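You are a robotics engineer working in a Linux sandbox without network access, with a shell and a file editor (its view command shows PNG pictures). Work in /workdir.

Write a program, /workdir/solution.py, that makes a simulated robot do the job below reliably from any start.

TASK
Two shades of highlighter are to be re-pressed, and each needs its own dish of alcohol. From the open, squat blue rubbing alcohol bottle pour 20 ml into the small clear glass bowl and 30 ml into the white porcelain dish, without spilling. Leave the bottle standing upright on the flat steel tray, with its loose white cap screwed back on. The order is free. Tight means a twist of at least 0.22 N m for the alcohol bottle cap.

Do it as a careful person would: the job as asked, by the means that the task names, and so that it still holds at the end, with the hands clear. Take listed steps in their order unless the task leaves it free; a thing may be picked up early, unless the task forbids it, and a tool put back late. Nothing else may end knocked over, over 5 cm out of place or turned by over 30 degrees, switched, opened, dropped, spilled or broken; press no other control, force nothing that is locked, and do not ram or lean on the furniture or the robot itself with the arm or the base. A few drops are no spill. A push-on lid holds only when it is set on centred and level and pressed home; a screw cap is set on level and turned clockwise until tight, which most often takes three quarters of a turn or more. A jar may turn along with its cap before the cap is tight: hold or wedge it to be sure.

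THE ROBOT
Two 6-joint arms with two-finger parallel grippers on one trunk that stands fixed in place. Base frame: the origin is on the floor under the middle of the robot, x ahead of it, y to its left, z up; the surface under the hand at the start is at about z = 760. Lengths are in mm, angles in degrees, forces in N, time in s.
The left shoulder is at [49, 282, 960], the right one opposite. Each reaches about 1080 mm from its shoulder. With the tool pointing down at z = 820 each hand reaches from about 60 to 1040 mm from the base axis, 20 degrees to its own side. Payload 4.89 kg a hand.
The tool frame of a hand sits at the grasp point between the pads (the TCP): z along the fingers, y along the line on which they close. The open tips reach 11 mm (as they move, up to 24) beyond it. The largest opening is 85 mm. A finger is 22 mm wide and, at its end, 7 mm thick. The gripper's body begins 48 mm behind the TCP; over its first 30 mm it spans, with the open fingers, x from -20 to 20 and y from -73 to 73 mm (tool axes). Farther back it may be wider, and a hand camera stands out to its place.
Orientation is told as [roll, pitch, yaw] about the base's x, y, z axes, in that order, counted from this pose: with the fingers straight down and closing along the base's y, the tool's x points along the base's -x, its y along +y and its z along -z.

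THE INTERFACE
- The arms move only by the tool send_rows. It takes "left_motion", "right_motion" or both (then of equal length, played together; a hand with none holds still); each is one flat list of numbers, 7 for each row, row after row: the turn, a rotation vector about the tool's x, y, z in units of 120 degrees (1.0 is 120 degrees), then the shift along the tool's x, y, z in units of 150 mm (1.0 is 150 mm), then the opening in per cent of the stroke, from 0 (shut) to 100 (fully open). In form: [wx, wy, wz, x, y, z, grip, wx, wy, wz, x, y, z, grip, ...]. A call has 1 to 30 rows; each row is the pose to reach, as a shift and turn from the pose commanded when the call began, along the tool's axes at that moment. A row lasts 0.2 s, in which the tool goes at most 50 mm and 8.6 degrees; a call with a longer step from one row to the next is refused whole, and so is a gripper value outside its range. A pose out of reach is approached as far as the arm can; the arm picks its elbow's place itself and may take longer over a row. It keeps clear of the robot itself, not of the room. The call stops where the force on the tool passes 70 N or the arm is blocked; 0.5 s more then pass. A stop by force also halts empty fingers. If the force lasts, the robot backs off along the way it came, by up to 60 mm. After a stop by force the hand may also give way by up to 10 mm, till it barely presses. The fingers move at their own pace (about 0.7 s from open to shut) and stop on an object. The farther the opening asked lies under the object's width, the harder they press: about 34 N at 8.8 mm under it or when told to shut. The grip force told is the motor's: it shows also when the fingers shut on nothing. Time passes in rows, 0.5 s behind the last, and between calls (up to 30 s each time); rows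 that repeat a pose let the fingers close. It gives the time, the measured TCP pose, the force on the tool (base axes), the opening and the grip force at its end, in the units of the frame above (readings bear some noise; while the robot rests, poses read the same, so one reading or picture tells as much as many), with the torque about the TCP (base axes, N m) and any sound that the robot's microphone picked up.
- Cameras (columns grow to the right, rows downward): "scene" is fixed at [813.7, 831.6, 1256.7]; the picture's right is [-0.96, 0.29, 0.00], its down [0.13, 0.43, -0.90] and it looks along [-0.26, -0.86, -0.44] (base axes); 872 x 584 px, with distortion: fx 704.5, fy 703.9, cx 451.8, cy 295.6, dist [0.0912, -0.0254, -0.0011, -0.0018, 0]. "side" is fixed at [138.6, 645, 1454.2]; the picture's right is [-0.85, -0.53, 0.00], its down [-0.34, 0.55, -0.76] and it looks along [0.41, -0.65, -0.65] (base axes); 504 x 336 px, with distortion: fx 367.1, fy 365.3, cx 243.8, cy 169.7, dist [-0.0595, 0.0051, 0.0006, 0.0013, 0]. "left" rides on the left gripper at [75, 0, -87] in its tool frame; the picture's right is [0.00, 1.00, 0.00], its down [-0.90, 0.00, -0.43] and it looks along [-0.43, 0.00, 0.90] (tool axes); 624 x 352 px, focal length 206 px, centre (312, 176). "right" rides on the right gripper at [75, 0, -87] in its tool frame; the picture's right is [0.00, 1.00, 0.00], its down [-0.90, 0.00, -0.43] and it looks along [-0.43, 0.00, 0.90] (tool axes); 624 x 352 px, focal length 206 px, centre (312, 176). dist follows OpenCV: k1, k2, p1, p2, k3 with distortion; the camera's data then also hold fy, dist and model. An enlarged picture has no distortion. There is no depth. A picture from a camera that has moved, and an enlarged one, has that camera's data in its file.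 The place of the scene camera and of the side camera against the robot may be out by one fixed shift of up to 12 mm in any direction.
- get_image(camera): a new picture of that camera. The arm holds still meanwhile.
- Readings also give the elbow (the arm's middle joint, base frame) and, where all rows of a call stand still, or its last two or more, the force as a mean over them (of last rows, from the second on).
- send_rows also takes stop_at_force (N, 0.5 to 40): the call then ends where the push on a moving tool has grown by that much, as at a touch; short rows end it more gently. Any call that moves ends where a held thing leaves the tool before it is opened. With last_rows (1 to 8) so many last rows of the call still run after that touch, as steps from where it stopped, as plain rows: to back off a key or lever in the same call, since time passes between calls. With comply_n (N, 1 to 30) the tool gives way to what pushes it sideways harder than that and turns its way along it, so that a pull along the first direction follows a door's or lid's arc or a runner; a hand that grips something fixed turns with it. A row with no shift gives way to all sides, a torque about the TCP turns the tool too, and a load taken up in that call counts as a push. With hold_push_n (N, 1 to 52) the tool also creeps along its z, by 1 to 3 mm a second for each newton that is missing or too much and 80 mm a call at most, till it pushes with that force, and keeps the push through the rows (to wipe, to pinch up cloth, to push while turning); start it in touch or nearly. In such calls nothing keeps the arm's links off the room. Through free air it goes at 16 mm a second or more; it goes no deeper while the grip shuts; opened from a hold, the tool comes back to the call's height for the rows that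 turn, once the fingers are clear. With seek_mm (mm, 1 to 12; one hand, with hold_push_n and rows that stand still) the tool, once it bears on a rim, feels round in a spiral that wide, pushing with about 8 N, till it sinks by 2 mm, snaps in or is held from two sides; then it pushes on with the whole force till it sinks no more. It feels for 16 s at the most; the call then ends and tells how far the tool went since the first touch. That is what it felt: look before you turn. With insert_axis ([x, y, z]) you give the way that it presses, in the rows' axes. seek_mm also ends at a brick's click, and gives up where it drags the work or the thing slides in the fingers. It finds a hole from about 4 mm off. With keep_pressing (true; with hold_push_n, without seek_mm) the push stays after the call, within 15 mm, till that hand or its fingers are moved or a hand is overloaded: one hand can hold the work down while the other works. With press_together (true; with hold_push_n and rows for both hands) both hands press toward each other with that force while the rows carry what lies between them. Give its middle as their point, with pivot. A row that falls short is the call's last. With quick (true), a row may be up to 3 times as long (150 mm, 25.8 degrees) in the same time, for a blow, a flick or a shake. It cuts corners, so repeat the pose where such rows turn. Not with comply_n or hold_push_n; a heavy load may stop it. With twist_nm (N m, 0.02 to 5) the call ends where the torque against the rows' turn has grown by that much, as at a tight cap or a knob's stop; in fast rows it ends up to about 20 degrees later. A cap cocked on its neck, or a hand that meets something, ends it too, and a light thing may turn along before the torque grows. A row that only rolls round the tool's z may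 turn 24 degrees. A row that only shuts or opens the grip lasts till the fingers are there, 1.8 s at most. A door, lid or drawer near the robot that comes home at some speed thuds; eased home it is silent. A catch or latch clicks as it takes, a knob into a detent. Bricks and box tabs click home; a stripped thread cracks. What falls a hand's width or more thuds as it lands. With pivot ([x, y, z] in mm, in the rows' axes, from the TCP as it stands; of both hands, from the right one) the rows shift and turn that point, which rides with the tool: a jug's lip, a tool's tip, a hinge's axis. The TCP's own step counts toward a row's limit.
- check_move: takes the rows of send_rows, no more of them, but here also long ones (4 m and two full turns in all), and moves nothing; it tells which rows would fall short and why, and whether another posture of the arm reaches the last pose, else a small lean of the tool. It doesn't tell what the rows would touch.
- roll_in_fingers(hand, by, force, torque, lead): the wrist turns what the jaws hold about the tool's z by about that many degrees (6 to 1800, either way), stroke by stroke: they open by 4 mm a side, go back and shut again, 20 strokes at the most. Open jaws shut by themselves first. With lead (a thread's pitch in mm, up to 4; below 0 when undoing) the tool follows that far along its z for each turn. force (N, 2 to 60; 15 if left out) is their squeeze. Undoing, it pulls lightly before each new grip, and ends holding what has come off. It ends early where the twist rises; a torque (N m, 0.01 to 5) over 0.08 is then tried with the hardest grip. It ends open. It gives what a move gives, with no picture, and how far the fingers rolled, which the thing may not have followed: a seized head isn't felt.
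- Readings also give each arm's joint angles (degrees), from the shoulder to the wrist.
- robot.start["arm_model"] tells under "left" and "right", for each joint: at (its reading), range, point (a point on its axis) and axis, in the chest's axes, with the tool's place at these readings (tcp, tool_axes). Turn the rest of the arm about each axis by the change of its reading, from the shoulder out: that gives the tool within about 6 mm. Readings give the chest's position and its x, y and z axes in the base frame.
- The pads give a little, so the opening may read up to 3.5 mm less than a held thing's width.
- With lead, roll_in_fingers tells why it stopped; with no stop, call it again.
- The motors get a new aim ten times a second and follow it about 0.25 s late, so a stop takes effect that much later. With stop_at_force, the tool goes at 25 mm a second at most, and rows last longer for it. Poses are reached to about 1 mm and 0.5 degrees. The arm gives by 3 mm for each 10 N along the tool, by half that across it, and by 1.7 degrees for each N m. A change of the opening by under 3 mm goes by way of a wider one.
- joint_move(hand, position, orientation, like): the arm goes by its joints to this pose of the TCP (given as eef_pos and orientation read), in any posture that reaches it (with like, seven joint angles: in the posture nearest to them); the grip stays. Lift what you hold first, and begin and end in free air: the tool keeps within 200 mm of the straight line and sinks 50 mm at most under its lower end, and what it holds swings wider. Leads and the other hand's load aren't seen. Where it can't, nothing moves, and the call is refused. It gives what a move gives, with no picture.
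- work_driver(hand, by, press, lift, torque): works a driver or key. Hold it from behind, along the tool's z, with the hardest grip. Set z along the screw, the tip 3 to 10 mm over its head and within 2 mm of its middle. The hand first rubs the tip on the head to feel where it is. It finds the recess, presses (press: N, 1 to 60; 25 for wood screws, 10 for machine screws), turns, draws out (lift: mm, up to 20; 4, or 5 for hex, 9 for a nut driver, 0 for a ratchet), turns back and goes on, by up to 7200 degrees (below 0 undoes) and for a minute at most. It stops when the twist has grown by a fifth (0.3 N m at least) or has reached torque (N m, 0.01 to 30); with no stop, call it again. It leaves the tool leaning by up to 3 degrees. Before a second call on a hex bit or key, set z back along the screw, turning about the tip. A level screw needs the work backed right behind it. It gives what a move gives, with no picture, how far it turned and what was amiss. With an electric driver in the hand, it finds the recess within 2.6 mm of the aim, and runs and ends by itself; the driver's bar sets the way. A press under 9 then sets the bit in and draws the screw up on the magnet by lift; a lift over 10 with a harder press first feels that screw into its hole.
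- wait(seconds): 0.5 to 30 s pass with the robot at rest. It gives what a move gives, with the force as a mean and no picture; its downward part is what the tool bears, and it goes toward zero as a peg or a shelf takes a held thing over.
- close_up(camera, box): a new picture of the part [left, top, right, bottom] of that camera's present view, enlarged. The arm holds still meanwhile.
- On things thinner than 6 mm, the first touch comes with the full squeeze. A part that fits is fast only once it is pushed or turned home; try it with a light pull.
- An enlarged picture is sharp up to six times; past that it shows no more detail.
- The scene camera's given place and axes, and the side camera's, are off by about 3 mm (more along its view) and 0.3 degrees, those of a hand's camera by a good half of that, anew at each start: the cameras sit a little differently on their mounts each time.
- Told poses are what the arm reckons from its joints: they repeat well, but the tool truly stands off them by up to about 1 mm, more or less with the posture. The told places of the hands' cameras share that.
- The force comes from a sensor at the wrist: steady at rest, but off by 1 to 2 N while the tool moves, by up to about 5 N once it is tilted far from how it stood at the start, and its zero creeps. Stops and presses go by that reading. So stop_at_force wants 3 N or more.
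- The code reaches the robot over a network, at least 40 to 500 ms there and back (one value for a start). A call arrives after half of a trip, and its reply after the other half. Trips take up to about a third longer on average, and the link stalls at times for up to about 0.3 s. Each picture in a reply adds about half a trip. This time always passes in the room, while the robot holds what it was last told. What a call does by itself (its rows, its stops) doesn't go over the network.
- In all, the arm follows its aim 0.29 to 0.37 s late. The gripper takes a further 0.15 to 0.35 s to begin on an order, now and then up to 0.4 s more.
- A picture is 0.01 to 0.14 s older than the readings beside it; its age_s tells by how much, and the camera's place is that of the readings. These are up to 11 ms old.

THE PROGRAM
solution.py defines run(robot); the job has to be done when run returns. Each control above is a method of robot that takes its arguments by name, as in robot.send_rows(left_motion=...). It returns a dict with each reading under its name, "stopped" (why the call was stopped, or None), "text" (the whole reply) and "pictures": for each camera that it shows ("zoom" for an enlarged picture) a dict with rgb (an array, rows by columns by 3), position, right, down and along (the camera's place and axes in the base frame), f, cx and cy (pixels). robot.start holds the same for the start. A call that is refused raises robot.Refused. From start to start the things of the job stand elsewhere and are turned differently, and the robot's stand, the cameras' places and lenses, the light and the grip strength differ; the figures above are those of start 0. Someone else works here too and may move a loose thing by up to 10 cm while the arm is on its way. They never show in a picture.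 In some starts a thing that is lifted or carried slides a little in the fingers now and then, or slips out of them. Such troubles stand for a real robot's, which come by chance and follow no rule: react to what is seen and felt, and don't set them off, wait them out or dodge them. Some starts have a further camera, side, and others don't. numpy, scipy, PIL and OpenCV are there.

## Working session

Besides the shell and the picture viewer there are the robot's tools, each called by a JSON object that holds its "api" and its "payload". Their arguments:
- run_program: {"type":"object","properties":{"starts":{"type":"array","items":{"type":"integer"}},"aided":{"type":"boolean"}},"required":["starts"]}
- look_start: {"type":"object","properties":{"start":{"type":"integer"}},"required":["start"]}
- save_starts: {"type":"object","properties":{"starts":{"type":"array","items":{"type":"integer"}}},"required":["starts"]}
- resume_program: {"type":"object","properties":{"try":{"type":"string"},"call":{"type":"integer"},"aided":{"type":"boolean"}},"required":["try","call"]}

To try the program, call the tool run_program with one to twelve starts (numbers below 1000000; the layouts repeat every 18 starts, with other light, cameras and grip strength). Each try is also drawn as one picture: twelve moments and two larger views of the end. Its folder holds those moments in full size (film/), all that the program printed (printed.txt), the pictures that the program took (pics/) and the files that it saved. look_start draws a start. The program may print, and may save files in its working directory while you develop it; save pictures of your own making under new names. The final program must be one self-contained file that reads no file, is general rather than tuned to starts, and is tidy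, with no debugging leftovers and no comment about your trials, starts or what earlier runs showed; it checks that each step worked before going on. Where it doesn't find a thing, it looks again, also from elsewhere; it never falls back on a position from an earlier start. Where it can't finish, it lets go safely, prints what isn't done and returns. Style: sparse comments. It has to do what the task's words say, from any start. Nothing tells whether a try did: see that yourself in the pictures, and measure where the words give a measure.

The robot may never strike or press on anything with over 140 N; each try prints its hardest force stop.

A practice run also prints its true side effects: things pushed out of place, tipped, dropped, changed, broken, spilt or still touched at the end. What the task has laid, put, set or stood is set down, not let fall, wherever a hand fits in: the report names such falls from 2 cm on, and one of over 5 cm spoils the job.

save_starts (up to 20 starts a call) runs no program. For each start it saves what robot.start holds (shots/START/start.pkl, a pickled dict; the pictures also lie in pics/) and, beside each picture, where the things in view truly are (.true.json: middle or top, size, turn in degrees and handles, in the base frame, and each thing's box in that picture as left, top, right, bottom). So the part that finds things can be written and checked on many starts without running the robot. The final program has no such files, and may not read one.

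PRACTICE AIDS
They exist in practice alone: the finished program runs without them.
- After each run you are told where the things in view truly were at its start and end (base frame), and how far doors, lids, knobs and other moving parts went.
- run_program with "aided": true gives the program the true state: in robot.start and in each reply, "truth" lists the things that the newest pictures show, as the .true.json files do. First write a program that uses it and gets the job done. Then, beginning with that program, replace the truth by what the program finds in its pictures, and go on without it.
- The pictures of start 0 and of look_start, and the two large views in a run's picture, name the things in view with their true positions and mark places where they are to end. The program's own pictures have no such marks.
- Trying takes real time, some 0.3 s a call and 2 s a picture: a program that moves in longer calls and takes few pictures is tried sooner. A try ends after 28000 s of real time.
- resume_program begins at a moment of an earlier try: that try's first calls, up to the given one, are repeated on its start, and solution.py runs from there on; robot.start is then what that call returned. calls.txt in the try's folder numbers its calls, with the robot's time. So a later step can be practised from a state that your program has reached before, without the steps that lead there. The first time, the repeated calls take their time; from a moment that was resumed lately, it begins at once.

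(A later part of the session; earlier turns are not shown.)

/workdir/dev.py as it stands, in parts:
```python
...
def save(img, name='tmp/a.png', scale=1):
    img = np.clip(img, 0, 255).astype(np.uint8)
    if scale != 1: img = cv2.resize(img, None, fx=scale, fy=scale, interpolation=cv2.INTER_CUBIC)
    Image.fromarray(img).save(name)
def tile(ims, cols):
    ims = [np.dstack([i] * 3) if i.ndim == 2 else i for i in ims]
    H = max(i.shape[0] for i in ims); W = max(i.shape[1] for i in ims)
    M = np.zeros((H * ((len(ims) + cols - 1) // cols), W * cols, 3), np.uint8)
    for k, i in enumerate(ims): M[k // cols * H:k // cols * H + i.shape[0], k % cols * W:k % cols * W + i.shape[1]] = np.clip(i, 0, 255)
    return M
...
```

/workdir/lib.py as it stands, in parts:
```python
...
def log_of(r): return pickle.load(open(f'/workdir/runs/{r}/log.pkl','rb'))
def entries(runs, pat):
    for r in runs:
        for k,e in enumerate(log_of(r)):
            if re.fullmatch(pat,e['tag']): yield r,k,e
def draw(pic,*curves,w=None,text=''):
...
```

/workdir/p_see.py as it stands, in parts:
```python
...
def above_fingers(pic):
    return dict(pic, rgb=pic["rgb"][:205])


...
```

{"api": "run_program", "payload": {"starts": [36,39,40,41,42,43], "aided": true}}

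```text
start 36: the program ran to its end; ended at 457 s after 195 calls; force stops 0; side effects: glass bowl tipped; glass bowl was pushed out of place; glass bowl is still touched; alcohol bottle is still touched; drying tray is still touched; picture: runs/015_start36/film.png
truly, at the start (base frame, mm): rubbing alcohol bottle middle [410.0, -42.0, 811.0], turned -65.0 degrees; small glass bowl middle [895.0, 199.0, 781.0], turned -90.0 degrees; porcelain mixing dish middle [470.0, -202.0, 775.0], turned 113.0 degrees; drying tray top [571.0, 307.0, 761.0], turned 79.0 degrees; drying tray middle [571.0, 307.0, 764.0], turned 79.0 degrees; lipstick cap middle [785.0, 285.0, 775.0], turned 86.0 degrees; pan tamper middle [800.0, -245.0, 789.0], turned -75.0 degrees; peach highlighter pan middle [742.0, 154.0, 771.0], turned -87.0 degrees; silicone applicator brush middle [792.0, 319.0, 769.0], turned 0.0 degrees; makeup spatula middle [786.0, 335.0, 767.0], turned -1.0 degrees; lipstick middle [819.0, 282.0, 775.0], turned 86.0 degrees; copper highlighter pan middle [773.0, 156.0, 771.0], turned -87.0 degrees; ribbed hand towel middle [798.0, 200.0, 763.0], its own corners [[655.0, 373.0, 763.0], [665.0, 24.0, 763.0], [924.0, 12.0, 763.0], [920.0, 383.0, 763.0]], 100% lying open; highlighter palette middle [788.0, 157.0, 770.0], turned -87.0 degrees; bronze highlighter pan middle [803.0, 158.0, 771.0], turned -87.0 degrees; alcohol bottle cap middle [510.0, -20.0, 768.0], turned -90.0 degrees
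truly, at the end (base frame, mm): rubbing alcohol bottle middle [599.0, 292.0, 813.0], turned -22.0 degrees; small glass bowl middle [690.0, 127.0, 1008.0], turned -120.0 degrees; porcelain mixing dish middle [470.0, -202.0, 775.0], turned 113.0 degrees; drying tray top [586.0, 300.0, 761.0], turned 78.0 degrees; alcohol bottle cap middle [600.0, 292.0, 860.0], turned 64.0 degrees; peach highlighter pan middle [742.0, 154.0, 771.0], turned -87.0 degrees; sticky note middle [766.0, 84.0, 773.0], its own corners [[728.0, 119.0, 774.0], [731.0, 46.0, 772.0], [804.0, 49.0, 772.0], [801.0, 123.0, 774.0]], 100% lying open; copper highlighter pan middle [773.0, 156.0, 771.0], turned -87.0 degrees; highlighter palette middle [788.0, 157.0, 770.0], turned -87.0 degrees; palette lid middle [791.0, 92.0, 770.0], turned to 180.0 degrees (shut 0.0, open 180.0); bronze highlighter pan middle [803.0, 158.0, 771.0], turned -87.0 degrees; sticky note middle [818.0, 87.0, 773.0], its own corners [[779.0, 121.0, 774.0], [783.0, 48.0, 772.0], [857.0, 53.0, 772.0], [852.0, 126.0, 775.0]], 100% lying open; ribbed hand towel middle [798.0, 200.0, 763.0], its own corners [[659.0, 371.0, 763.0], [665.0, 24.0, 763.0], [924.0, 12.0, 763.0], [920.0, 383.0, 763.0]], 100% lying open; champagne highlighter pan middle [833.0, 159.0, 771.0], turned -87.0 degrees; lipstick cap middle [785.0, 285.0, 775.0], turned 86.0 degrees; drying tray middle [586.0, 300.0, 764.0], turned 78.0 degrees
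truly, parts that move: compact lid turns from 0 (shut) to 110 (open) degrees: 110 at the start, 110 to 110 on the way, 110 at the end; compact lid turns from 0 (shut) to 110 (open) degrees: -0 at the start, -0 to -0 on the way, -0 at the end; palette lid turns from 0 (shut) to 180 (open) degrees: 180 at the start, 180 to 180 on the way, 180 at the end; compact lid turns from 0 (shut) to 110 (open) degrees: -0 at the start, -0 to -0 on the way, -0 at the end; digital scale tare button slides from 0 (shut) to 2 (open) mm: -0 at the start, -0 to -0 on the way, -0 at the end; dial turns from 0 (shut) to 355 (open) degrees: 0 at the start, 0 to 0 on the way, 0 at the end; desk fan speed dial turns from 0 (shut) to 120 (open) degrees: 0 at the start, 0 to 0 on the way, 0 at the end; desk fan vanes turns from 0 (shut) to 180 (open) degrees: 0 at the start, 0 to 0 on the way, 0 at the end
Trying again: the bowl is not where it was
Trying again: the bowl is not where it was
Trying again: the left arm was stopped: out of reach
Trying again: the bowl is not where it was
Trying again: the bowl is not where it was
Trying again: the bowl is not where it was
Not done: 20 ml in the glass bowl (the bowl is not where it was)
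0.0 13.6 25.8 31.9
dump bowl

start 39: the program ran to its end; ended at 320 s after 155 calls; force stops 0; side effects: mixing dish tipped; spilled 31 ml or g; mixing dish was pushed out of place; mixing dish is still touched; something was spilt; picture: runs/015_start39/film.png
truly, at the start (base frame, mm): rubbing alcohol bottle middle [646.0, 4.0, 811.0], turned 130.0 degrees; small glass bowl middle [945.0, 149.0, 781.0], turned -90.0 degrees; porcelain mixing dish middle [547.0, -187.0, 775.0], turned -14.0 degrees; drying tray top [562.0, 228.0, 761.0], turned 72.0 degrees; alcohol bottle cap middle [560.0, -70.0, 768.0], turned -90.0 degrees; drying tray middle [562.0, 228.0, 764.0], turned 72.0 degrees; paper towel middle [823.0, -155.0, 761.0], its own corners [[802.0, -77.0, 764.0], [747.0, -183.0, 760.0], [845.0, -233.0, 760.0], [899.0, -127.0, 761.0]], 100% lying open
truly, at the end (base frame, mm): rubbing alcohol bottle middle [565.0, 228.0, 813.0], turned 168.0 degrees; small glass bowl middle [945.0, 149.0, 781.0], turned -90.0 degrees; porcelain mixing dish middle [688.0, -126.0, 1007.0], turned -87.0 degrees; drying tray top [562.0, 228.0, 761.0], turned 72.0 degrees; paper towel middle [823.0, -155.0, 761.0], its own corners [[802.0, -77.0, 764.0], [747.0, -183.0, 760.0], [845.0, -233.0, 760.0], [899.0, -127.0, 761.0]], 100% lying open; sticky note middle [816.0, 34.0, 773.0], its own corners [[778.0, 69.0, 774.0], [781.0, -4.0, 772.0], [854.0, -1.0, 772.0], [851.0, 73.0, 774.0]], 100% lying open; pan tamper middle [850.0, -295.0, 789.0], turned -75.0 degrees; palette lid middle [841.0, 42.0, 770.0], turned to 180.0 degrees (shut 0.0, open 180.0); sticky note middle [868.0, 37.0, 773.0], its own corners [[829.0, 71.0, 774.0], [833.0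, -2.0, 772.0], [907.0, 3.0, 772.0], [902.0, 76.0, 775.0]], 100% lying open; peach highlighter pan middle [792.0, 104.0, 771.0], turned -87.0 degrees; copper highlighter pan middle [823.0, 106.0, 771.0], turned -87.0 degrees; highlighter palette middle [838.0, 107.0, 770.0], turned -87.0 degrees; bronze highlighter pan middle [853.0, 108.0, 771.0], turned -87.0 degrees; cut gift card middle [948.0, -1.0, 766.0], turned 52.0 degrees; compact lid middle [980.0, -225.0, 771.0], turned to -0.0 degrees (shut 0.0, open 110.0); champagne highlighter pan middle [883.0, 109.0, 771.0], turned -87.0 degrees
truly, parts that move: palette lid turns from 0 (shut) to 180 (open) degrees: 180 at the start, 180 to 180 on the way, 180 at the end; compact lid turns from 0 (shut) to 110 (open) degrees: -0 at the start, -0 to -0 on the way, -0 at the end; compact lid turns from 0 (shut) to 110 (open) degrees: -0 at the start, -0 to -0 on the way, -0 at the end; digital scale tare button slides from 0 (shut) to 2 (open) mm: -0 at the start, -0 to -0 on the way, -0 at the end; dial turns from 0 (shut) to 355 (open) degrees: 0 at the start, 0 to 0 on the way, 0 at the end; compact lid turns from 0 (shut) to 110 (open) degrees: -0 at the start, -0 to -0 on the way, -0 at the end
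0.0 14.3 26.4 31.7 0.0 8.1 15.6 19.4
dump dish

start 40: the program ran to its end; ended at 328 s after 156 calls; force stops 0; side effects: mixing dish tipped; spilled 25 ml or g; spilled 8 ml, which were soaked up; mixing dish was pushed out of place; mixing dish is still touched; something was spilt; picture: runs/015_start40/film.png
truly, at the start (base frame, mm): rubbing alcohol bottle middle [416.0, -97.0, 811.0], turned 36.0 degrees; small glass bowl middle [895.0, 99.0, 781.0], turned -90.0 degrees; porcelain mixing dish middle [496.0, -265.0, 775.0], turned -107.0 degrees; drying tray top [452.0, 194.0, 761.0], turned -171.0 degrees; pan tamper middle [800.0, -345.0, 789.0], turned -75.0 degrees; lipstick cap middle [785.0, 185.0, 775.0], turned 86.0 degrees; silicone applicator brush middle [792.0, 219.0, 769.0], turned 0.0 degrees; makeup spatula middle [786.0, 235.0, 767.0], turned -1.0 degrees; paper towel middle [773.0, -205.0, 761.0], its own corners [[752.0, -127.0, 764.0], [697.0, -233.0, 760.0], [795.0, -283.0, 760.0], [849.0, -177.0, 761.0]], 100% lying open; lipstick middle [819.0, 182.0, 775.0], turned 86.0 degrees; ribbed hand towel middle [798.0, 100.0, 763.0], its own corners [[655.0, 273.0, 763.0], [665.0, -76.0, 763.0], [924.0, -88.0, 763.0], [920.0, 283.0, 763.0]], 100% lying open; peach highlighter pan middle [742.0, 54.0, 771.0], turned -87.0 degrees; pigment pot lid middle [878.0, 160.0, 781.0], turned -90.0 degrees; copper highlighter pan middle [773.0, 56.0, 771.0], turned -87.0 degrees; powder compact middle [900.0, -370.0, 764.0], turned -82.0 degrees; highlighter palette middle [788.0, 57.0, 770.0], turned -87.0 degrees
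truly, at the end (base frame, mm): rubbing alcohol bottle middle [452.0, 196.0, 813.0], turned 84.0 degrees; small glass bowl middle [895.0, 99.0, 781.0], turned -90.0 degrees; porcelain mixing dish middle [690.0, -127.0, 1006.0], turned -55.0 degrees; drying tray top [452.0, 194.0, 761.0], turned -171.0 degrees; paper towel middle [773.0, -205.0, 761.0], its own corners [[752.0, -127.0, 760.0], [697.0, -233.0, 760.0], [795.0, -283.0, 760.0], [849.0, -177.0, 761.0]], 100% lying open; sticky note middle [766.0, -16.0, 773.0], its own corners [[728.0, 19.0, 774.0], [731.0, -54.0, 772.0], [804.0, -51.0, 772.0], [801.0, 23.0, 774.0]], 100% lying open; palette lid middle [791.0, -8.0, 770.0], turned to 180.0 degrees (shut 0.0, open 180.0); sticky note middle [818.0, -13.0, 773.0], its own corners [[779.0, 21.0, 774.0], [783.0, -52.0, 772.0], [857.0, -47.0, 772.0], [852.0, 26.0, 775.0]], 100% lying open; peach highlighter pan middle [742.0, 54.0, 771.0], turned -87.0 degrees; copper highlighter pan middle [773.0, 56.0, 771.0], turned -87.0 degrees; highlighter palette middle [788.0, 57.0, 770.0], turned -87.0 degrees; bronze highlighter pan middle [803.0, 58.0, 771.0], turned -87.0 degrees; pan tamper middle [800.0, -345.0, 789.0], turned -75.0 degrees; cut gift card middle [898.0, -51.0, 766.0], turned 52.0 degrees; champagne highlighter pan middle [833.0, 59.0, 771.0], turned -87.0 degrees; ribbed hand towel middle [798.0, 100.0, 763.0], its own corners [[655.0, 273.0, 763.0], [665.0, -76.0, 763.0], [924.0, -88.0, 763.0], [920.0, 283.0, 763.0]], 100% lying open
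truly, parts that move: compact lid turns from 0 (shut) to 110 (open) degrees: 110 at the start, 110 to 110 on the way, 110 at the end; compact lid turns from 0 (shut) to 110 (open) degrees: -0 at the start, -0 to -0 on the way, -0 at the end; dial turns from 0 (shut) to 355 (open) degrees: 0 at the start, 0 to 0 on the way, 0 at the end; compact lid turns from 0 (shut) to 110 (open) degrees: -0 at the start, -0 to -0 on the way, -0 at the end; palette lid turns from 0 (shut) to 180 (open) degrees: 180 at the start, 180 to 180 on the way, 180 at the end; digital scale tare button slides from 0 (shut) to 2 (open) mm: -0 at the start, -0 to -0 on the way, -0 at the end; compact lid turns from 0 (shut) to 110 (open) degrees: -0 at the start, -0 to -0 on the way, -0 at the end
0.0 13.1 24.9 32.7 0.0 10.4 16.5 21.4
dump dish

start 41: the program ran to its end; ended at 326 s after 155 calls; force stops 0; side effects: mixing dish tipped; spilled 15 ml or g; spilled 17 ml, which were soaked up; mixing dish was pushed out of place; mixing dish is still touched; something was spilt; picture: runs/015_start41/film.png
truly, at the start (base frame, mm): rubbing alcohol bottle middle [348.0, -1.0, 811.0], turned -157.0 degrees; small glass bowl middle [795.0, 49.0, 781.0], turned -90.0 degrees; porcelain mixing dish middle [343.0, -251.0, 775.0], turned -111.0 degrees; drying tray top [417.0, 263.0, 761.0], turned -89.0 degrees; paper towel middle [673.0, -255.0, 761.0], its own corners [[652.0, -177.0, 764.0], [597.0, -283.0, 760.0], [695.0, -333.0, 760.0], [749.0, -227.0, 761.0]], 100% lying open; pan tamper middle [700.0, -395.0, 789.0], turned -75.0 degrees; alcohol bottle cap middle [410.0, -170.0, 768.0], turned -90.0 degrees; sticky note middle [666.0, -66.0, 773.0],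 its own corners [[628.0, -31.0, 774.0], [631.0, -104.0, 772.0], [704.0, -101.0, 772.0], [701.0, -27.0, 774.0]], 100% lying open; palette lid middle [691.0, -58.0, 770.0], turned to 180.0 degrees (shut 0.0, open 180.0); sticky note middle [718.0, -63.0, 773.0], its own corners [[679.0, -28.0, 774.0], [683.0, -102.0, 772.0], [757.0, -97.0, 772.0], [752.0, -24.0, 775.0]], 100% lying open; compact lid middle [830.0, -325.0, 771.0], turned to -0.0 degrees (shut 0.0, open 110.0); face cloth middle [710.0, 385.0, 773.0], its own corners [[573.0, 525.0, 768.0], [577.0, 261.0, 767.0], [843.0, 263.0, 775.0], [840.0, 509.0, 775.0]], 100% lying open; powder compact middle [830.0, -325.0, 764.0], turned -96.0 degrees; face cloth middle [730.0, 372.0, 768.0], its own corners [[591.0, 503.0, 768.0], [609.0, 242.0, 769.0], [875.0, 256.0, 768.0], [859.0, 502.0, 768.0]], 100% lying open; cut gift card middle [798.0, -101.0, 766.0], turned 52.0 degrees; face cloth middle [717.0, 374.0, 763.0], its own corners [[576.0, 505.0, 763.0], [590.0, 242.0, 763.0], [861.0, 258.0, 763.0], [848.0, 504.0, 763.0]], 100% lying open
truly, at the end (base frame, mm): rubbing alcohol bottle middle [417.0, 266.0, 813.0], turned -118.0 degrees; small glass bowl middle [795.0, 49.0, 781.0], turned -90.0 degrees; porcelain mixing dish middle [688.0, -125.0, 1006.0], turned -42.0 degrees; drying tray top [417.0, 263.0, 761.0], turned -89.0 degrees; sticky note middle [666.0, -66.0, 773.0], its own corners [[628.0, -31.0, 774.0], [631.0, -104.0, 772.0], [704.0, -101.0, 772.0], [701.0, -27.0, 774.0]], 100% lying open; sticky note middle [718.0, -63.0, 773.0], its own corners [[679.0, -28.0, 774.0], [683.0, -102.0, 772.0], [757.0, -97.0, 772.0], [752.0, -24.0, 775.0]], 100% lying open; palette lid middle [691.0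, -58.0, 770.0], turned to 180.0 degrees (shut 0.0, open 180.0); cut gift card middle [798.0, -101.0, 766.0], turned 52.0 degrees; copper highlighter pan middle [673.0, 6.0, 771.0], turned -87.0 degrees; peach highlighter pan middle [642.0, 4.0, 771.0], turned -87.0 degrees; bronze highlighter pan middle [703.0, 8.0, 771.0], turned -87.0 degrees; highlighter palette middle [688.0, 7.0, 770.0], turned -87.0 degrees; paper towel middle [673.0, -255.0, 761.0], its own corners [[651.0, -177.0, 760.0], [597.0, -283.0, 760.0], [695.0, -333.0, 760.0], [749.0, -227.0, 760.0]], 100% lying open; champagne highlighter pan middle [733.0, 9.0, 771.0], turned -87.0 degrees; ribbed hand towel middle [698.0, 50.0, 763.0], its own corners [[555.0, 223.0, 763.0], [565.0, -126.0, 763.0], [824.0, -138.0, 763.0], [820.0, 233.0, 763.0]], 100% lying open; compact lid middle [861.0, -209.0, 771.0], turned to -0.0 degrees (shut 0.0, open 110.0)
truly, parts that move: palette lid turns from 0 (shut) to 180 (open) degrees: 180 at the start, 180 to 180 on the way, 180 at the end; compact lid turns from 0 (shut) to 110 (open) degrees: -0 at the start, -0 to 110 on the way, -0 at the end; compact lid turns from 0 (shut) to 110 (open) degrees: -0 at the start, -0 to -0 on the way, -0 at the end; compact lid turns from 0 (shut) to 110 (open) degrees: -0 at the start, -0 to -0 on the way, -0 at the end; digital scale tare button slides from 0 (shut) to 2 (open) mm: -0 at the start, -0 to -0 on the way, -0 at the end; dial turns from 0 (shut) to 355 (open) degrees: 0 at the start, 0 to 0 on the way, 0 at the end; desk fan vanes turns from 0 (shut) to 180 (open) degrees: 0 at the start, 0 to 0 on the way, 0 at the end; desk fan speed dial turns from 0 (shut) to 120 (open) degrees: 0 at the start, 0 to 0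 on the way, 0 at the end
0.0 14.8 26.7 32.2 0.0 7.4 14.8 20.9
dump dish

start 42: the program ran to its end; ended at 366 s after 151 calls; force stops 0; side effects: glass bowl tipped; spilled 20 ml, which were soaked up; glass bowl was pushed out of place; glass bowl is still touched; picture: runs/015_start42/film.png
truly, at the start (base frame, mm): rubbing alcohol bottle middle [371.0, 0.0, 811.0], turned -174.0 degrees; small glass bowl middle [845.0, 50.0, 781.0], turned -90.0 degrees; porcelain mixing dish middle [369.0, -179.0, 775.0], turned -33.0 degrees; drying tray top [477.0, 343.0, 761.0], turned 98.0 degrees; alcohol bottle cap middle [460.0, -170.0, 768.0], turned -90.0 degrees; drying tray middle [477.0, 343.0, 764.0], turned 98.0 degrees; lipstick cap middle [735.0, 135.0, 775.0], turned 86.0 degrees; silicone applicator brush middle [742.0, 169.0, 769.0], turned 0.0 degrees; makeup spatula middle [735.0, 185.0, 767.0], turned -1.0 degrees; paper towel middle [723.0, -255.0, 761.0], its own corners [[702.0, -177.0, 764.0], [647.0, -283.0, 760.0], [745.0, -333.0, 760.0], [799.0, -226.0, 761.0]], 100% lying open; sticky note middle [716.0, -66.0, 773.0], its own corners [[678.0, -31.0, 774.0], [681.0, -104.0, 772.0], [754.0, -101.0, 772.0], [751.0, -27.0, 774.0]], 100% lying open; lipstick middle [769.0, 133.0, 775.0], turned 86.0 degrees; palette lid middle [741.0, -58.0, 770.0], turned to 180.0 degrees (shut 0.0, open 180.0); peach highlighter pan middle [692.0, 5.0, 771.0], turned -87.0 degrees; sticky note middle [768.0, -63.0, 773.0], its own corners [[729.0, -28.0, 774.0], [733.0, -102.0, 772.0], [807.0, -97.0, 772.0], [802.0, -24.0, 775.0]], 100% lying open; ribbed hand towel middle [748.0, 50.0, 763.0], its own corners [[605.0, 223.0,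 763.0], [615.0, -126.0, 763.0], [874.0, -138.0, 763.0], [870.0, 234.0, 763.0]], 100% lying open
truly, at the end (base frame, mm): rubbing alcohol bottle middle [477.0, 344.0, 813.0], turned -123.0 degrees; small glass bowl middle [689.0, 129.0, 1017.0], turned -112.0 degrees; porcelain mixing dish middle [369.0, -179.0, 775.0], turned -33.0 degrees; drying tray top [477.0, 343.0, 761.0], turned 97.0 degrees; lipstick cap middle [735.0, 135.0, 775.0], turned 86.0 degrees; silicone applicator brush middle [742.0, 169.0, 769.0], turned 0.0 degrees; lipstick middle [769.0, 133.0, 775.0], turned 86.0 degrees; makeup spatula middle [735.0, 185.0, 767.0], turned -1.0 degrees; ribbed hand towel middle [748.0, 50.0, 763.0], its own corners [[605.0, 223.0, 763.0], [615.0, -126.0, 763.0], [874.0, -138.0, 763.0], [870.0, 234.0, 763.0]], 100% lying open; peach highlighter pan middle [692.0, 5.0, 771.0], turned -87.0 degrees; pigment pot lid middle [828.0, 110.0, 781.0], turned -90.0 degrees; copper highlighter pan middle [723.0, 6.0, 771.0], turned -87.0 degrees; highlighter palette middle [738.0, 7.0, 770.0], turned -87.0 degrees; bronze highlighter pan middle [753.0, 8.0, 771.0], turned -87.0 degrees; small pigment pot middle [828.0, 110.0, 774.0], turned -90.0 degrees; champagne highlighter pan middle [783.0, 9.0, 771.0], turned -87.0 degrees
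truly, parts that move: palette lid turns from 0 (shut) to 180 (open) degrees: 180 at the start, 180 to 180 on the way, 180 at the end; compact lid turns from 0 (shut) to 110 (open) degrees: -0 at the start, -0 to -0 on the way, -0 at the end; digital scale tare button slides from 0 (shut) to 2 (open) mm: -0 at the start, -0 to -0 on the way, -0 at the end; dial turns from 0 (shut) to 355 (open) degrees: 0 at the start, 0 to 0 on the way, 0 at the end; desk fan vanes turns from 0 (shut) to 180 (open) degrees: 0 at the start, 0 to 0 on the way, 0 at the end; compact lid turns from 0 (shut) to 110 (open) degrees: 110 at the start, 110 to 110 on the way, 110 at the end; desk fan speed dial turns from 0 (shut) to 120 (open) degrees: 0 at the start, 0 to 0 on the way, 0 at the end; compact lid turns from 0 (shut) to 110 (open) degrees: -0 at the start, -0 to -0 on the way, -0 at the end
0.0 12.7 25.4 32.6 0.0 9.4 16.4 19.9
dump bowl

start 43: the program ran to its end; ended at 378 s after 170 calls; force stops 0; side effects: glass bowl tipped; spilled 21 ml, which were soaked up; glass bowl was pushed out of place; glass bowl is still touched; picture: runs/015_start43/film.png
truly, at the start (base frame, mm): rubbing alcohol bottle middle [536.0, 125.0, 811.0], turned -52.0 degrees; small glass bowl middle [845.0, 99.0, 781.0], turned -90.0 degrees; porcelain mixing dish middle [490.0, -247.0, 775.0], turned 126.0 degrees; drying tray top [415.0, 410.0, 761.0], turned -22.0 degrees; alcohol bottle cap middle [460.0, -120.0, 768.0], turned -90.0 degrees; drying tray middle [415.0, 410.0, 764.0], turned -22.0 degrees; paper towel middle [723.0, -205.0, 761.0], its own corners [[702.0, -127.0, 764.0], [647.0, -233.0, 760.0], [745.0, -283.0, 760.0], [799.0, -177.0, 761.0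]], 100% lying open; sticky note middle [716.0, -16.0, 773.0], its own corners [[678.0, 19.0, 774.0], [681.0, -54.0, 772.0], [754.0, -51.0, 772.0], [751.0, 23.0, 774.0]], 100% lying open; palette lid middle [741.0, -8.0, 770.0], turned to 180.0 degrees (shut 0.0, open 180.0); sticky note middle [768.0, -13.0, 773.0], its own corners [[729.0, 21.0, 774.0], [733.0, -52.0, 772.0], [807.0, -47.0, 772.0], [802.0, 26.0, 775.0]], 100% lying open; peach highlighter pan middle [692.0, 54.0, 771.0], turned -87.0 degrees; pan tamper middle [750.0, -345.0, 789.0], turned -75.0 degrees; copper highlighter pan middle [723.0, 56.0, 771.0], turned -87.0 degrees; makeup spatula middle [736.0, 235.0, 767.0], turned -1.0 degrees; highlighter palette middle [738.0, 57.0, 770.0], turned -87.0 degrees; silicone applicator brush middle [742.0, 219.0, 769.0], turned 0.0 degrees
truly, at the end (base frame, mm): rubbing alcohol bottle middle [416.0, 413.0, 813.0], turned -17.0 degrees; small glass bowl middle [689.0, 127.0, 1008.0], turned -123.0 degrees; porcelain mixing dish middle [490.0, -247.0, 775.0], turned 126.0 degrees; drying tray top [415.0, 410.0, 761.0], turned -22.0 degrees; lipstick cap middle [735.0, 185.0, 775.0], turned 86.0 degrees; peach highlighter pan middle [692.0, 54.0, 771.0], turned -87.0 degrees; copper highlighter pan middle [723.0, 56.0, 771.0], turned -87.0 degrees; lipstick middle [769.0, 182.0, 775.0], turned 86.0 degrees; ribbed hand towel middle [748.0, 100.0, 763.0], its own corners [[605.0, 273.0, 763.0], [615.0, -76.0, 763.0], [874.0, -88.0, 763.0], [870.0, 283.0, 763.0]], 100% lying open; highlighter palette middle [738.0, 57.0, 770.0], turned -87.0 degrees; silicone applicator brush middle [742.0, 219.0, 769.0], turned 0.0 degrees; bronze highlighter pan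 middle [753.0, 58.0, 771.0], turned -87.0 degrees; makeup spatula middle [736.0, 235.0, 767.0], turned -1.0 degrees; champagne highlighter pan middle [783.0, 59.0, 771.0], turned -87.0 degrees; pigment pot lid middle [828.0, 160.0, 781.0], turned -90.0 degrees; sticky note middle [716.0, -16.0, 773.0], its own corners [[678.0, 19.0, 774.0], [681.0, -54.0, 772.0], [754.0, -51.0, 772.0], [751.0, 23.0, 774.0]], 100% lying open
truly, parts that move: palette lid turns from 0 (shut) to 180 (open) degrees: 180 at the start, 180 to 180 on the way, 180 at the end; compact lid turns from 0 (shut) to 110 (open) degrees: -0 at the start, -0 to -0 on the way, -0 at the end; compact lid turns from 0 (shut) to 110 (open) degrees: -0 at the start, -0 to -0 on the way, -0 at the end; compact lid turns from 0 (shut) to 110 (open) degrees: -0 at the start, -0 to -0 on the way, -0 at the end; dial turns from 0 (shut) to 355 (open) degrees: 0 at the start, 0 to 0 on the way, 0 at the end; compact lid turns from 0 (shut) to 110 (open) degrees: 110 at the start, 110 to 110 on the way, 110 at the end; desk fan vanes turns from 0 (shut) to 180 (open) degrees: 0 at the start, 0 to 0 on the way, 0 at the end; desk fan speed dial turns from 0 (shut) to 120 (open) degrees: 0 at the start, 0 to 0 on the way, 0 at the end
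Trying again: the bottle's mouth can't be seen
Could not back off: the right arm was stopped: stopped in row 1 (right hand): the held thing left the tool; the commanded pose is now the measured one
Trying again: the bottle slipped out
0.0 14.3 25.9 32.7 0.0 7.6 16.0 21.3
dump bowl
```

```bash
cd /workdir; grep -v "VOLUME\|TOP\|  rim dish" runs/015_start36/notes.txt | cut -c1-190 | sed -n '1,200p' | awk 'NR<10 || NR>24'
```

```text
   0.0 > pour dish
   0.0 > survey
   2.0 left [] [449.9, 200.2, 1080.0] [0.1, -0.2, 0.0] F [0.6, 0.5, 0.5] Tz 0.00 w 85.20 0.10 
   4.5 right [] [449.6, -200.3, 1079.6] [0.0, -0.2, 0.0] F [0.3, 0.4, -0.4] Tz 0.00 w 85.20 0.00 
  14.8 #5 spot bottle [1. 4.] 0.37
  14.8 #5 spot dish [-2.  2.] 0.87
  14.8 #5 spot cap [-2.  0.] 1.21
  14.8 #5 spot tray [1. 1.] 0.92
  14.8 #5 spot bowl [ -35. -751.] 0.36
  95.3 #17 mouth [-0.8 -0.5 -0.3] tilt 73.82 74 share 0.93 at [ 469.7 -194.   860. ] HOLD pitch 15.1 slid [ 0.9 -0.4  0.2]
 103.7 #19 mouth [-0.8 -0.3 -0.5] tilt 76.39 77 share 0.92 at [ 469.7 -194.4  855.6] HOLD pitch 15.1 slid [ 0.9 -0.4  0.2]
 118.3 > pour bowl
 118.3 #21 mouth [-0.4  0.4 -0. ] tilt 0.37 0 share 1.00 at [ 397.8 -162.3  943.5] HOLD pitch 15.1 slid [ 0.9 -0.4  0.2]
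 128.6 #22 spot bowl [ -39.3 -736.2] 0.30
 128.6    rim bowl [ -38.7 -733.8] 0.976 0.44
 128.6 #23 spot bowl [ -38.3 -734.2] 0.37
 128.6 ! pour Trouble('the bowl is not where it was')
 128.6 > recover
 133.4 > pour bowl
 133.4 #24 mouth [-0.7  0.3  0.3] tilt 0.35 0 share 1.00 at [ 812.4 -490.4  942.8] HOLD pitch 15.1 slid [ 0.9 -0.4  0.2]
 140.4 #25 spot bowl [ -42.2 -735.1] 0.39
 140.4    rim bowl [ -39.3 -735.2] 0.977 0.41
 140.4 #26 spot bowl [ -44.2 -734.1] 0.43
 140.4 ! pour Trouble('the bowl is not where it was')
 140.4 > recover
 145.3 > pour bowl
 145.3 > survey
 170.4 left [] [684.1, -162.9, 1059.5] [-0.2, -0.2, 0.0] F [0.0, 0.5, 0.2] Tz 0.00 w 85.20 0.10 ['left hand out of reach, approached as far as the arm can: row 10 (row 10: joint 3 at its end
 170.4 ! survey Trouble('the left arm was stopped: out of reach')
 170.4 ! pour Trouble('the left arm was stopped: out of reach')
 170.4 > recover
 171.7 > pour bowl
 171.7 > survey
 196.6 #35 spot bowl [-433. -387.] 0.50
 196.6 #35 spot bowl [ -33. -755.] 0.37
 200.7 #36 spot bowl [ -32.9 -750.9] 0.54
 200.7    rim bowl [ -32.4 -751.5] 0.973 0.88
 204.6 #37 mouth [0.2 0.7 0.2] tilt 0.22 0 share 1.00 at [ 394.4 -896.3 1096.7] HOLD pitch 15.1 slid [ 0.9 -0.4  0.2]
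 215.1 #38 spot bowl [ -37.3 -736.4] 0.32
 215.1    rim bowl [ -38.3 -731.2] 1.029 0.46
 215.1 #39 spot bowl [ -38.3 -735.4] 0.42
 215.1 ! pour Trouble('the bowl is not where it was')
 215.1 > recover
 220.0 > pour bowl
 220.0 #40 mouth [-0.2  0.7 -0.5] tilt 0.47 0 share 1.00 at [ 812.1 -491.1  943. ] HOLD pitch 15.1 slid [ 0.9 -0.4  0.2]
 226.9 #41 spot bowl [ -41.2 -735.3] 0.41
 226.9    rim bowl [ -39.  -735.6] 0.973 0.54
 226.9 > fill bowl Stance(azimuth=np.float64(-48.31243614209184), lean=-70, cost=np.float64(0.12631209653619255))
 226.9 #42 mouth [-0.4  0.6 -0.5] tilt 59.49 60 share 1.00 at [ 850.7 -519.6  908.6] HOLD pitch 15.1 slid [ 0.9 -0.4  0.2]
 230.8    rim bowl [ -35.  -734.3] 1.004 0.24
 230.8 #44 spot bowl [ -39.9 -727.5] 0.34
 230.8 ! fill Trouble('the bowl is not where it was')
 230.8 ! pour Trouble('the bowl is not where it was')
 230.8 > recover
 236.4 > pour bowl
 236.4 #45 mouth [-0.9  1.1 -0.3] tilt 0.24 0 share 1.00 at [ 813.3 -468.8  943.2] HOLD pitch 15.1 slid [ 0.9 -0.4  0.2]
 243.1 #46 spot bowl [ -41.8 -736.4] 0.37
 243.1    rim bowl [ -39.9 -735.7] 0.984 0.51
 243.1 > fill bowl Stance(azimuth=np.float64(-47.77303417627458), lean=-70, cost=np.float64(0.12452989565992204))
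 243.1 #47 mouth [-0.1  0.2 -0.1] tilt 59.74 60 share 1.00 at [ 848.3 -511.3  907.9] HOLD pitch 15.1 slid [ 0.9 -0.4  0.2]
 246.7    rim bowl [ -33.5 -734.1] 1.025 0.26
 246.7 #49 spot bowl [ -39.8 -727.6] 0.34
 246.7 ! fill Trouble('the bowl is not where it was')
 246.7 ! pour Trouble('the bowl is not where it was')
 246.7 > recover
 252.2 #50 mouth [-0.6  1.5 -0.2] tilt 0.16 0 share 1.00 at [ 811.5 -461.6  943.3] HOLD pitch 15.1 slid [ 0.9 -0.4  0.2]
 252.2 > stand_bottle [572. 308. 864.]
 260.2 #51 mouth [-0.4 -0.3 -0. ] tilt 0.44 0 share 1.00 at [571.2 307.7 945.5] HOLD pitch 15.1 slid [ 0.9 -0.4  0.2]
 265.9 right ['stop_at_force'] [569.9, 306.6, 806.3] [0.0, 75.2, -132.8] F [-0.8, 4.3, 2.5] Tz -0.44 w 73.90 24.30 ["stopped in row 11 (right hand): the force on the tool changed by as much 
 265.9 #52 mouth [-0.4 -0.6 -0.5] tilt 0.25 0 share 1.00 at [571.4 308.6 864. ] HOLD pitch 15.1 slid [ 0.9 -0.4  0.2]
 268.9 right [] [569.6, 305.8, 806.3] [0.1, 75.2, -132.7] F [-1.0, 4.6, 1.6] Tz -0.48 w 85.20 0.20 
 272.4 #53 mouth [-1.1 -0.8  0.7] tilt 0.34 0 share 1.00 at [571.1 307.4 865.2]
 272.4 #54 on tray True [ 1.  1. 49.]
 272.4 > close_bottle
 292.6 > take_cap left
 298.7 left [] [506.9, 10.7, 929.7] [0.2, 0.3, -90.2] F [-0.4, -0.2, 0.5] Tz 0.01 w 59.30 0.00 
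 298.7 #55 spot cap [1. 1.] 1.28
 301.2 #56 spot cap [0. 1.] 1.16
 304.4 left ['stop_at_force'] [509.3, -17.4, 786.5] [0.2, 0.3, -90.2] F [-0.1, 0.1, 0.6] Tz 0.01 w 59.30 0.00 
 306.7 left [] [509.4, -17.4, 786.6] [0.2, 0.3, -90.2] F [-0.2, 0.1, 0.2] Tz 0.01 w 33.10 24.60 
 308.7 left [] [509.4, -17.4, 786.6] [0.2, 0.3, -90.2] F [-0.1, 0.1, 0.3] Tz 0.01 w 50.40 0.10 
 312.8 left [] [509.4, -17.4, 786.6] [0.2, 0.2, -0.1] F [-0.3, 0.1, 0.0] Tz 0.00 w 33.60 24.60 
 320.5 > grip_bottle right 54.89
 332.2 #57 spot bottle [-0.2  0.2] 0.59
 332.2 #58 mouth [-0.8 -0.8  0.2] tilt 0.29 0 share 1.00 at [571.3 307.4 864.7]
 336.2 #59 mouth [-1.  -1.1 -0.3] tilt 0.41 0 share 1.00 at [571.2 307.2 864.2]
 340.8 right ['stop_at_force'] [570.4, 305.5, 807.0] [-1.5, 75.0, -126.8] F [-1.7, 3.9, 1.6] Tz -0.45 w 85.20 0.10 
 340.8 #60 mouth [-0.5 -0.1 -0.5] tilt 0.04 0 share 1.00 at [571.5 307.9 864. ]
 345.2 right [] [570.5, 306.3, 807.4] [0.8, 74.7, -124.1] F [-1.7, 4.4, 1.9] Tz -0.48 w 75.60 23.90 
 345.2 > seat_cap left right [571.5 307.9 864. ] 234.89
 345.2 #61 mouth [-0.7 -0.1 -0.4] tilt 0.03 0 share 1.00 at [571.3 307.9 864.1]
 357.2 left ['stop_at_force'] [571.8, 307.8, 881.2] [0.3, 0.3, 55.0] F [-0.2, -0.1, 1.3] Tz 0.00 w 33.60 24.40 ["stopped in row 9 (left hand): the force on the tool changed by as much as was
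 357.2 #62 covered 13.00 cap [ 0.6  0.  -1. ]
 357.2 > screw_cap left right [571.5 307.9 864. ] 234.89
 359.8 left [] [571.8, 307.8, 881.2] [0.3, 0.3, 55.0] F [-0.3, 0.1, 0.4] Tz 0.01 w 45.60 0.10 
 364.9 left [] [572.1, 308.1, 877.7] [-0.1, -0.2, 105.1] F [-0.4, 0.0, 0.4] Tz 0.01 w 33.60 24.40 
 367.9 left ['hold_push_n', 'twist_nm'] [571.6, 308.2, 876.5] [0.0, -0.4, 5.0] F [0.8, -0.8, 2.6] Tz 0.03 w 33.60 24.50 
 370.0 left [] [571.6, 308.3, 875.0] [0.0, -0.4, 5.0] F [-0.1, 0.4, 0.4] Tz 0.00 w 46.80 0.10 
 375.9 left [] [571.6, 307.6, 876.5] [0.2, 0.0, 105.0] F [0.4, 1.6, 0.1] Tz 0.00 w 33.60 24.50 
 379.0 left ['hold_push_n', 'twist_nm'] [572.1, 307.7, 875.5] [0.4, 0.2, 4.9] F [-0.2, 1.9, 4.4] Tz 0.04 w 33.60 24.50 
 381.4 left [] [572.1, 307.8, 875.6] [0.5, 0.2, 4.9] F [-0.4, 0.2, 0.2] Tz 0.00 w 46.30 0.10 
 387.1 left [] [571.5, 307.8, 876.4] [0.0, 0.4, 104.9] F [0.8, 0.5, 0.8] Tz 0.01 w 33.10 24.60 
 389.6 left ['hold_push_n', 'twist_nm'] [571.7, 307.8, 875.7] [0.1, 0.3, 39.3] F [-0.1, 0.6, 0.3] Tz -0.40 w 33.10 24.70 ['stopped in row 8 (left hand): the torque grew by the amount asked; 
 391.7 left [] [571.7, 307.8, 875.6] [0.1, 0.4, 40.3] F [-0.3, 0.1, 0.1] Tz 0.00 w 46.30 0.00 
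 393.2 #63 covered 15.50 cap [ 0.5  0.1 -4. ]
 395.8 left [] [571.6, 307.6, 878.3] [0.1, 0.3, 55.6] F [-0.1, 0.3, -0.1] Tz -0.01 w 56.40 0.10 
 403.6 right [] [570.5, 306.1, 807.4] [0.8, 74.5, -124.7] F [-1.5, 3.9, 1.8] Tz -0.42 w 85.20 0.00 
 430.4 left [] [887.4, 206.6, 890.2] [0.1, 0.1, -13.8] F [-0.3, 0.4, 0.2] Tz 0.00 w 85.20 0.00 
 436.4 left ['stop_at_force'] [895.1, 199.0, 796.0] [0.1, 0.0, -14.7] F [-0.2, 0.2, 0.6] Tz 0.01 w 85.20 0.10 
 438.7 left [] [895.1, 198.9, 796.2] [0.1, 0.0, -14.7] F [-0.1, 0.3, 0.5] Tz 0.01 w 61.70 24.50 
 452.6 TRUTH moved tray [571.0, 307.0, 764.0] [585.0, 300.0, 764.0]
 452.6 left [] [676.3, 132.5, 1003.3] [-179.8, -70.7, 154.8] F [-2.1, 0.7, -0.3] Tz 0.22 w 61.70 24.90 ['left hand out of reach, approached as far as the arm can: row 23 (row 23: joint 4 at 
 456.6 left [] [676.8, 132.9, 1003.6] [-179.9, -70.7, 154.9] F [-2.3, 0.9, -0.4] Tz 0.20 w 61.70 25.10 ['the left forearm leant on something, up to 26 N']
```

View /workdir/runs/015_start36/film.png

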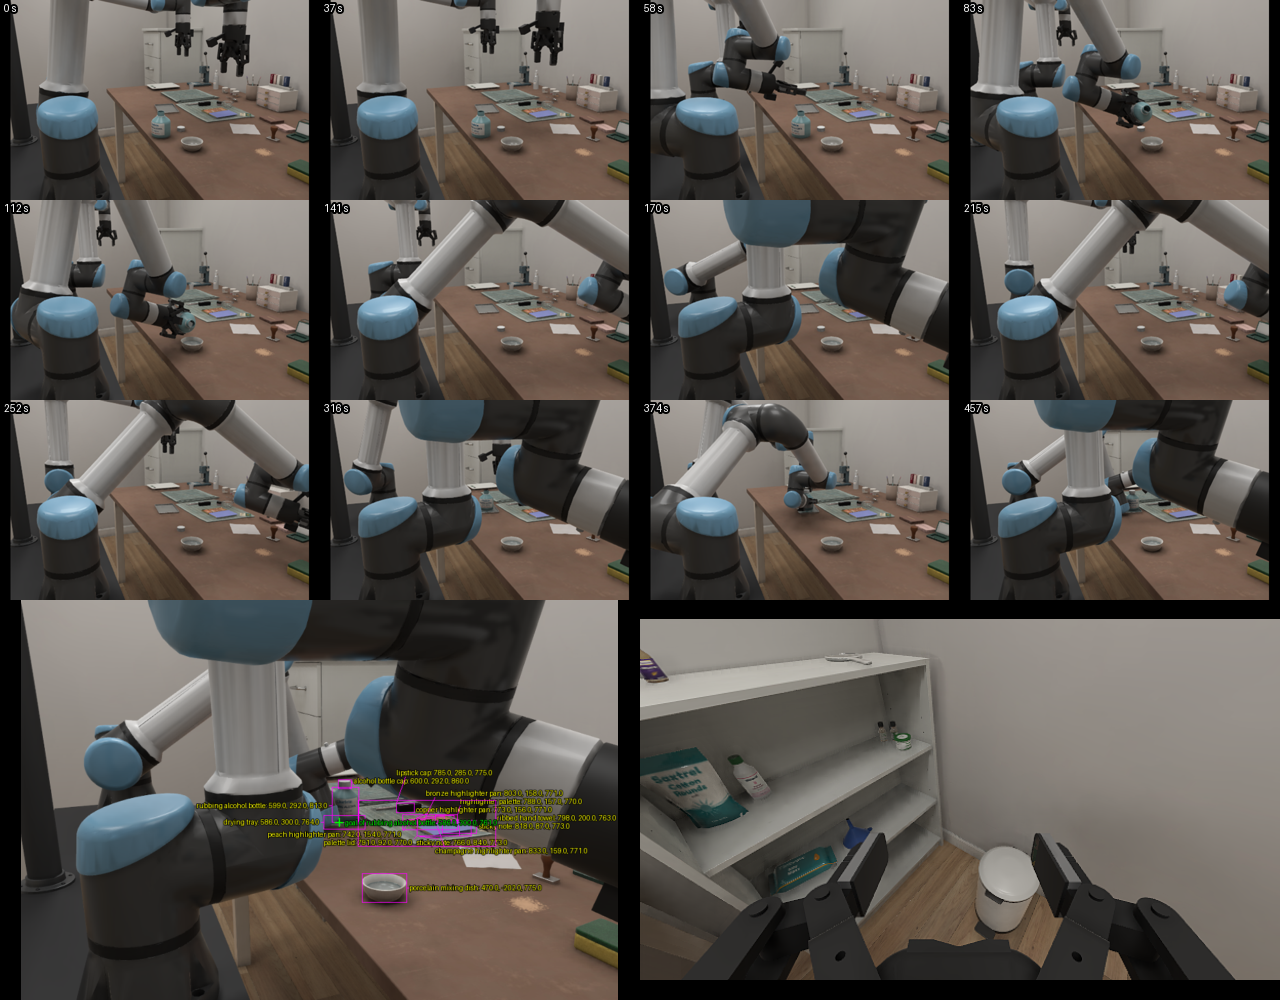

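```bash
cd /workdir && grep -h "spot bowl\|rim bowl" runs/015_start{36,39,40,41,42,43}/notes.txt | awk '$1<45' | cut -c1-80 | paste - - - ; python3 - <<'E'
from lib import *
ims=[]
for r,k,e in entries(['015_start%d'%i for i in (36,39,40,41,42,43)],'rim'):
    if e['by']=='pick_out_bowl' or (r.endswith('36') and k in(22,38)): ims.append(draw(e['pic'],w=400,text=f'{r} {k}'))
L=log_of('015_start36'); ims+=[draw(above_fingers(L[k]['pic']),w=400) for k in (2,3,4,5)]
save(tile(ims,4))
E
```

```text
  14.8 #5 spot bowl [ -35. -751.] 0.36	  30.4 #6 spot bowl [ -33.9 -749.9] 0.51	  30.4    rim bowl [ -33.4 -750.3] 0.968 0.88
  10.7 #5 spot bowl [-395. -345.] 0.41	  10.7 #5 spot bowl [  11. -355.] 0.32	  25.6 #6 spot bowl [   7.1 -354.9] 0.21
  25.6 #6 spot bowl [-1.  1.] 0.31	  26.7 #7 spot bowl [0.1 0.1] 0.49	  26.7    rim bowl [0.2 0.8] 1.020 0.96
  11.6 #5 spot bowl [  15. -351.] 0.35	  26.5 #6 spot bowl [  15.1 -351.9] 0.31	  26.5    rim bowl [  14.5 -353.1] 0.952 0.28
  26.5 #6 spot bowl [-411. -353.] 0.33	  26.5 #6 spot bowl [-1. -1.] 0.33	  27.8 #7 spot bowl [-2.9  2.1] 0.40
  27.8    rim bowl [1.1 1.3] 1.019 0.86	  11.1 #5 spot bowl [ 1. -1.] 0.33	  26.4 #6 spot bowl [-4.9  3.1] 0.45
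  26.4    rim bowl [-3.4  2.5] 1.010 0.87	  13.6 #5 spot bowl [-5.  0.] 0.35	  29.5 #6 spot bowl [-2.9  1.1] 0.42
  29.5    rim bowl [-1.   0.2] 1.014 0.90	  12.7 #5 spot bowl [-3.  1.] 0.37	  28.4 #6 spot bowl [-3.9  1.1] 0.40
  28.4    rim bowl [0.3 0.7] 1.018 0.87		
```

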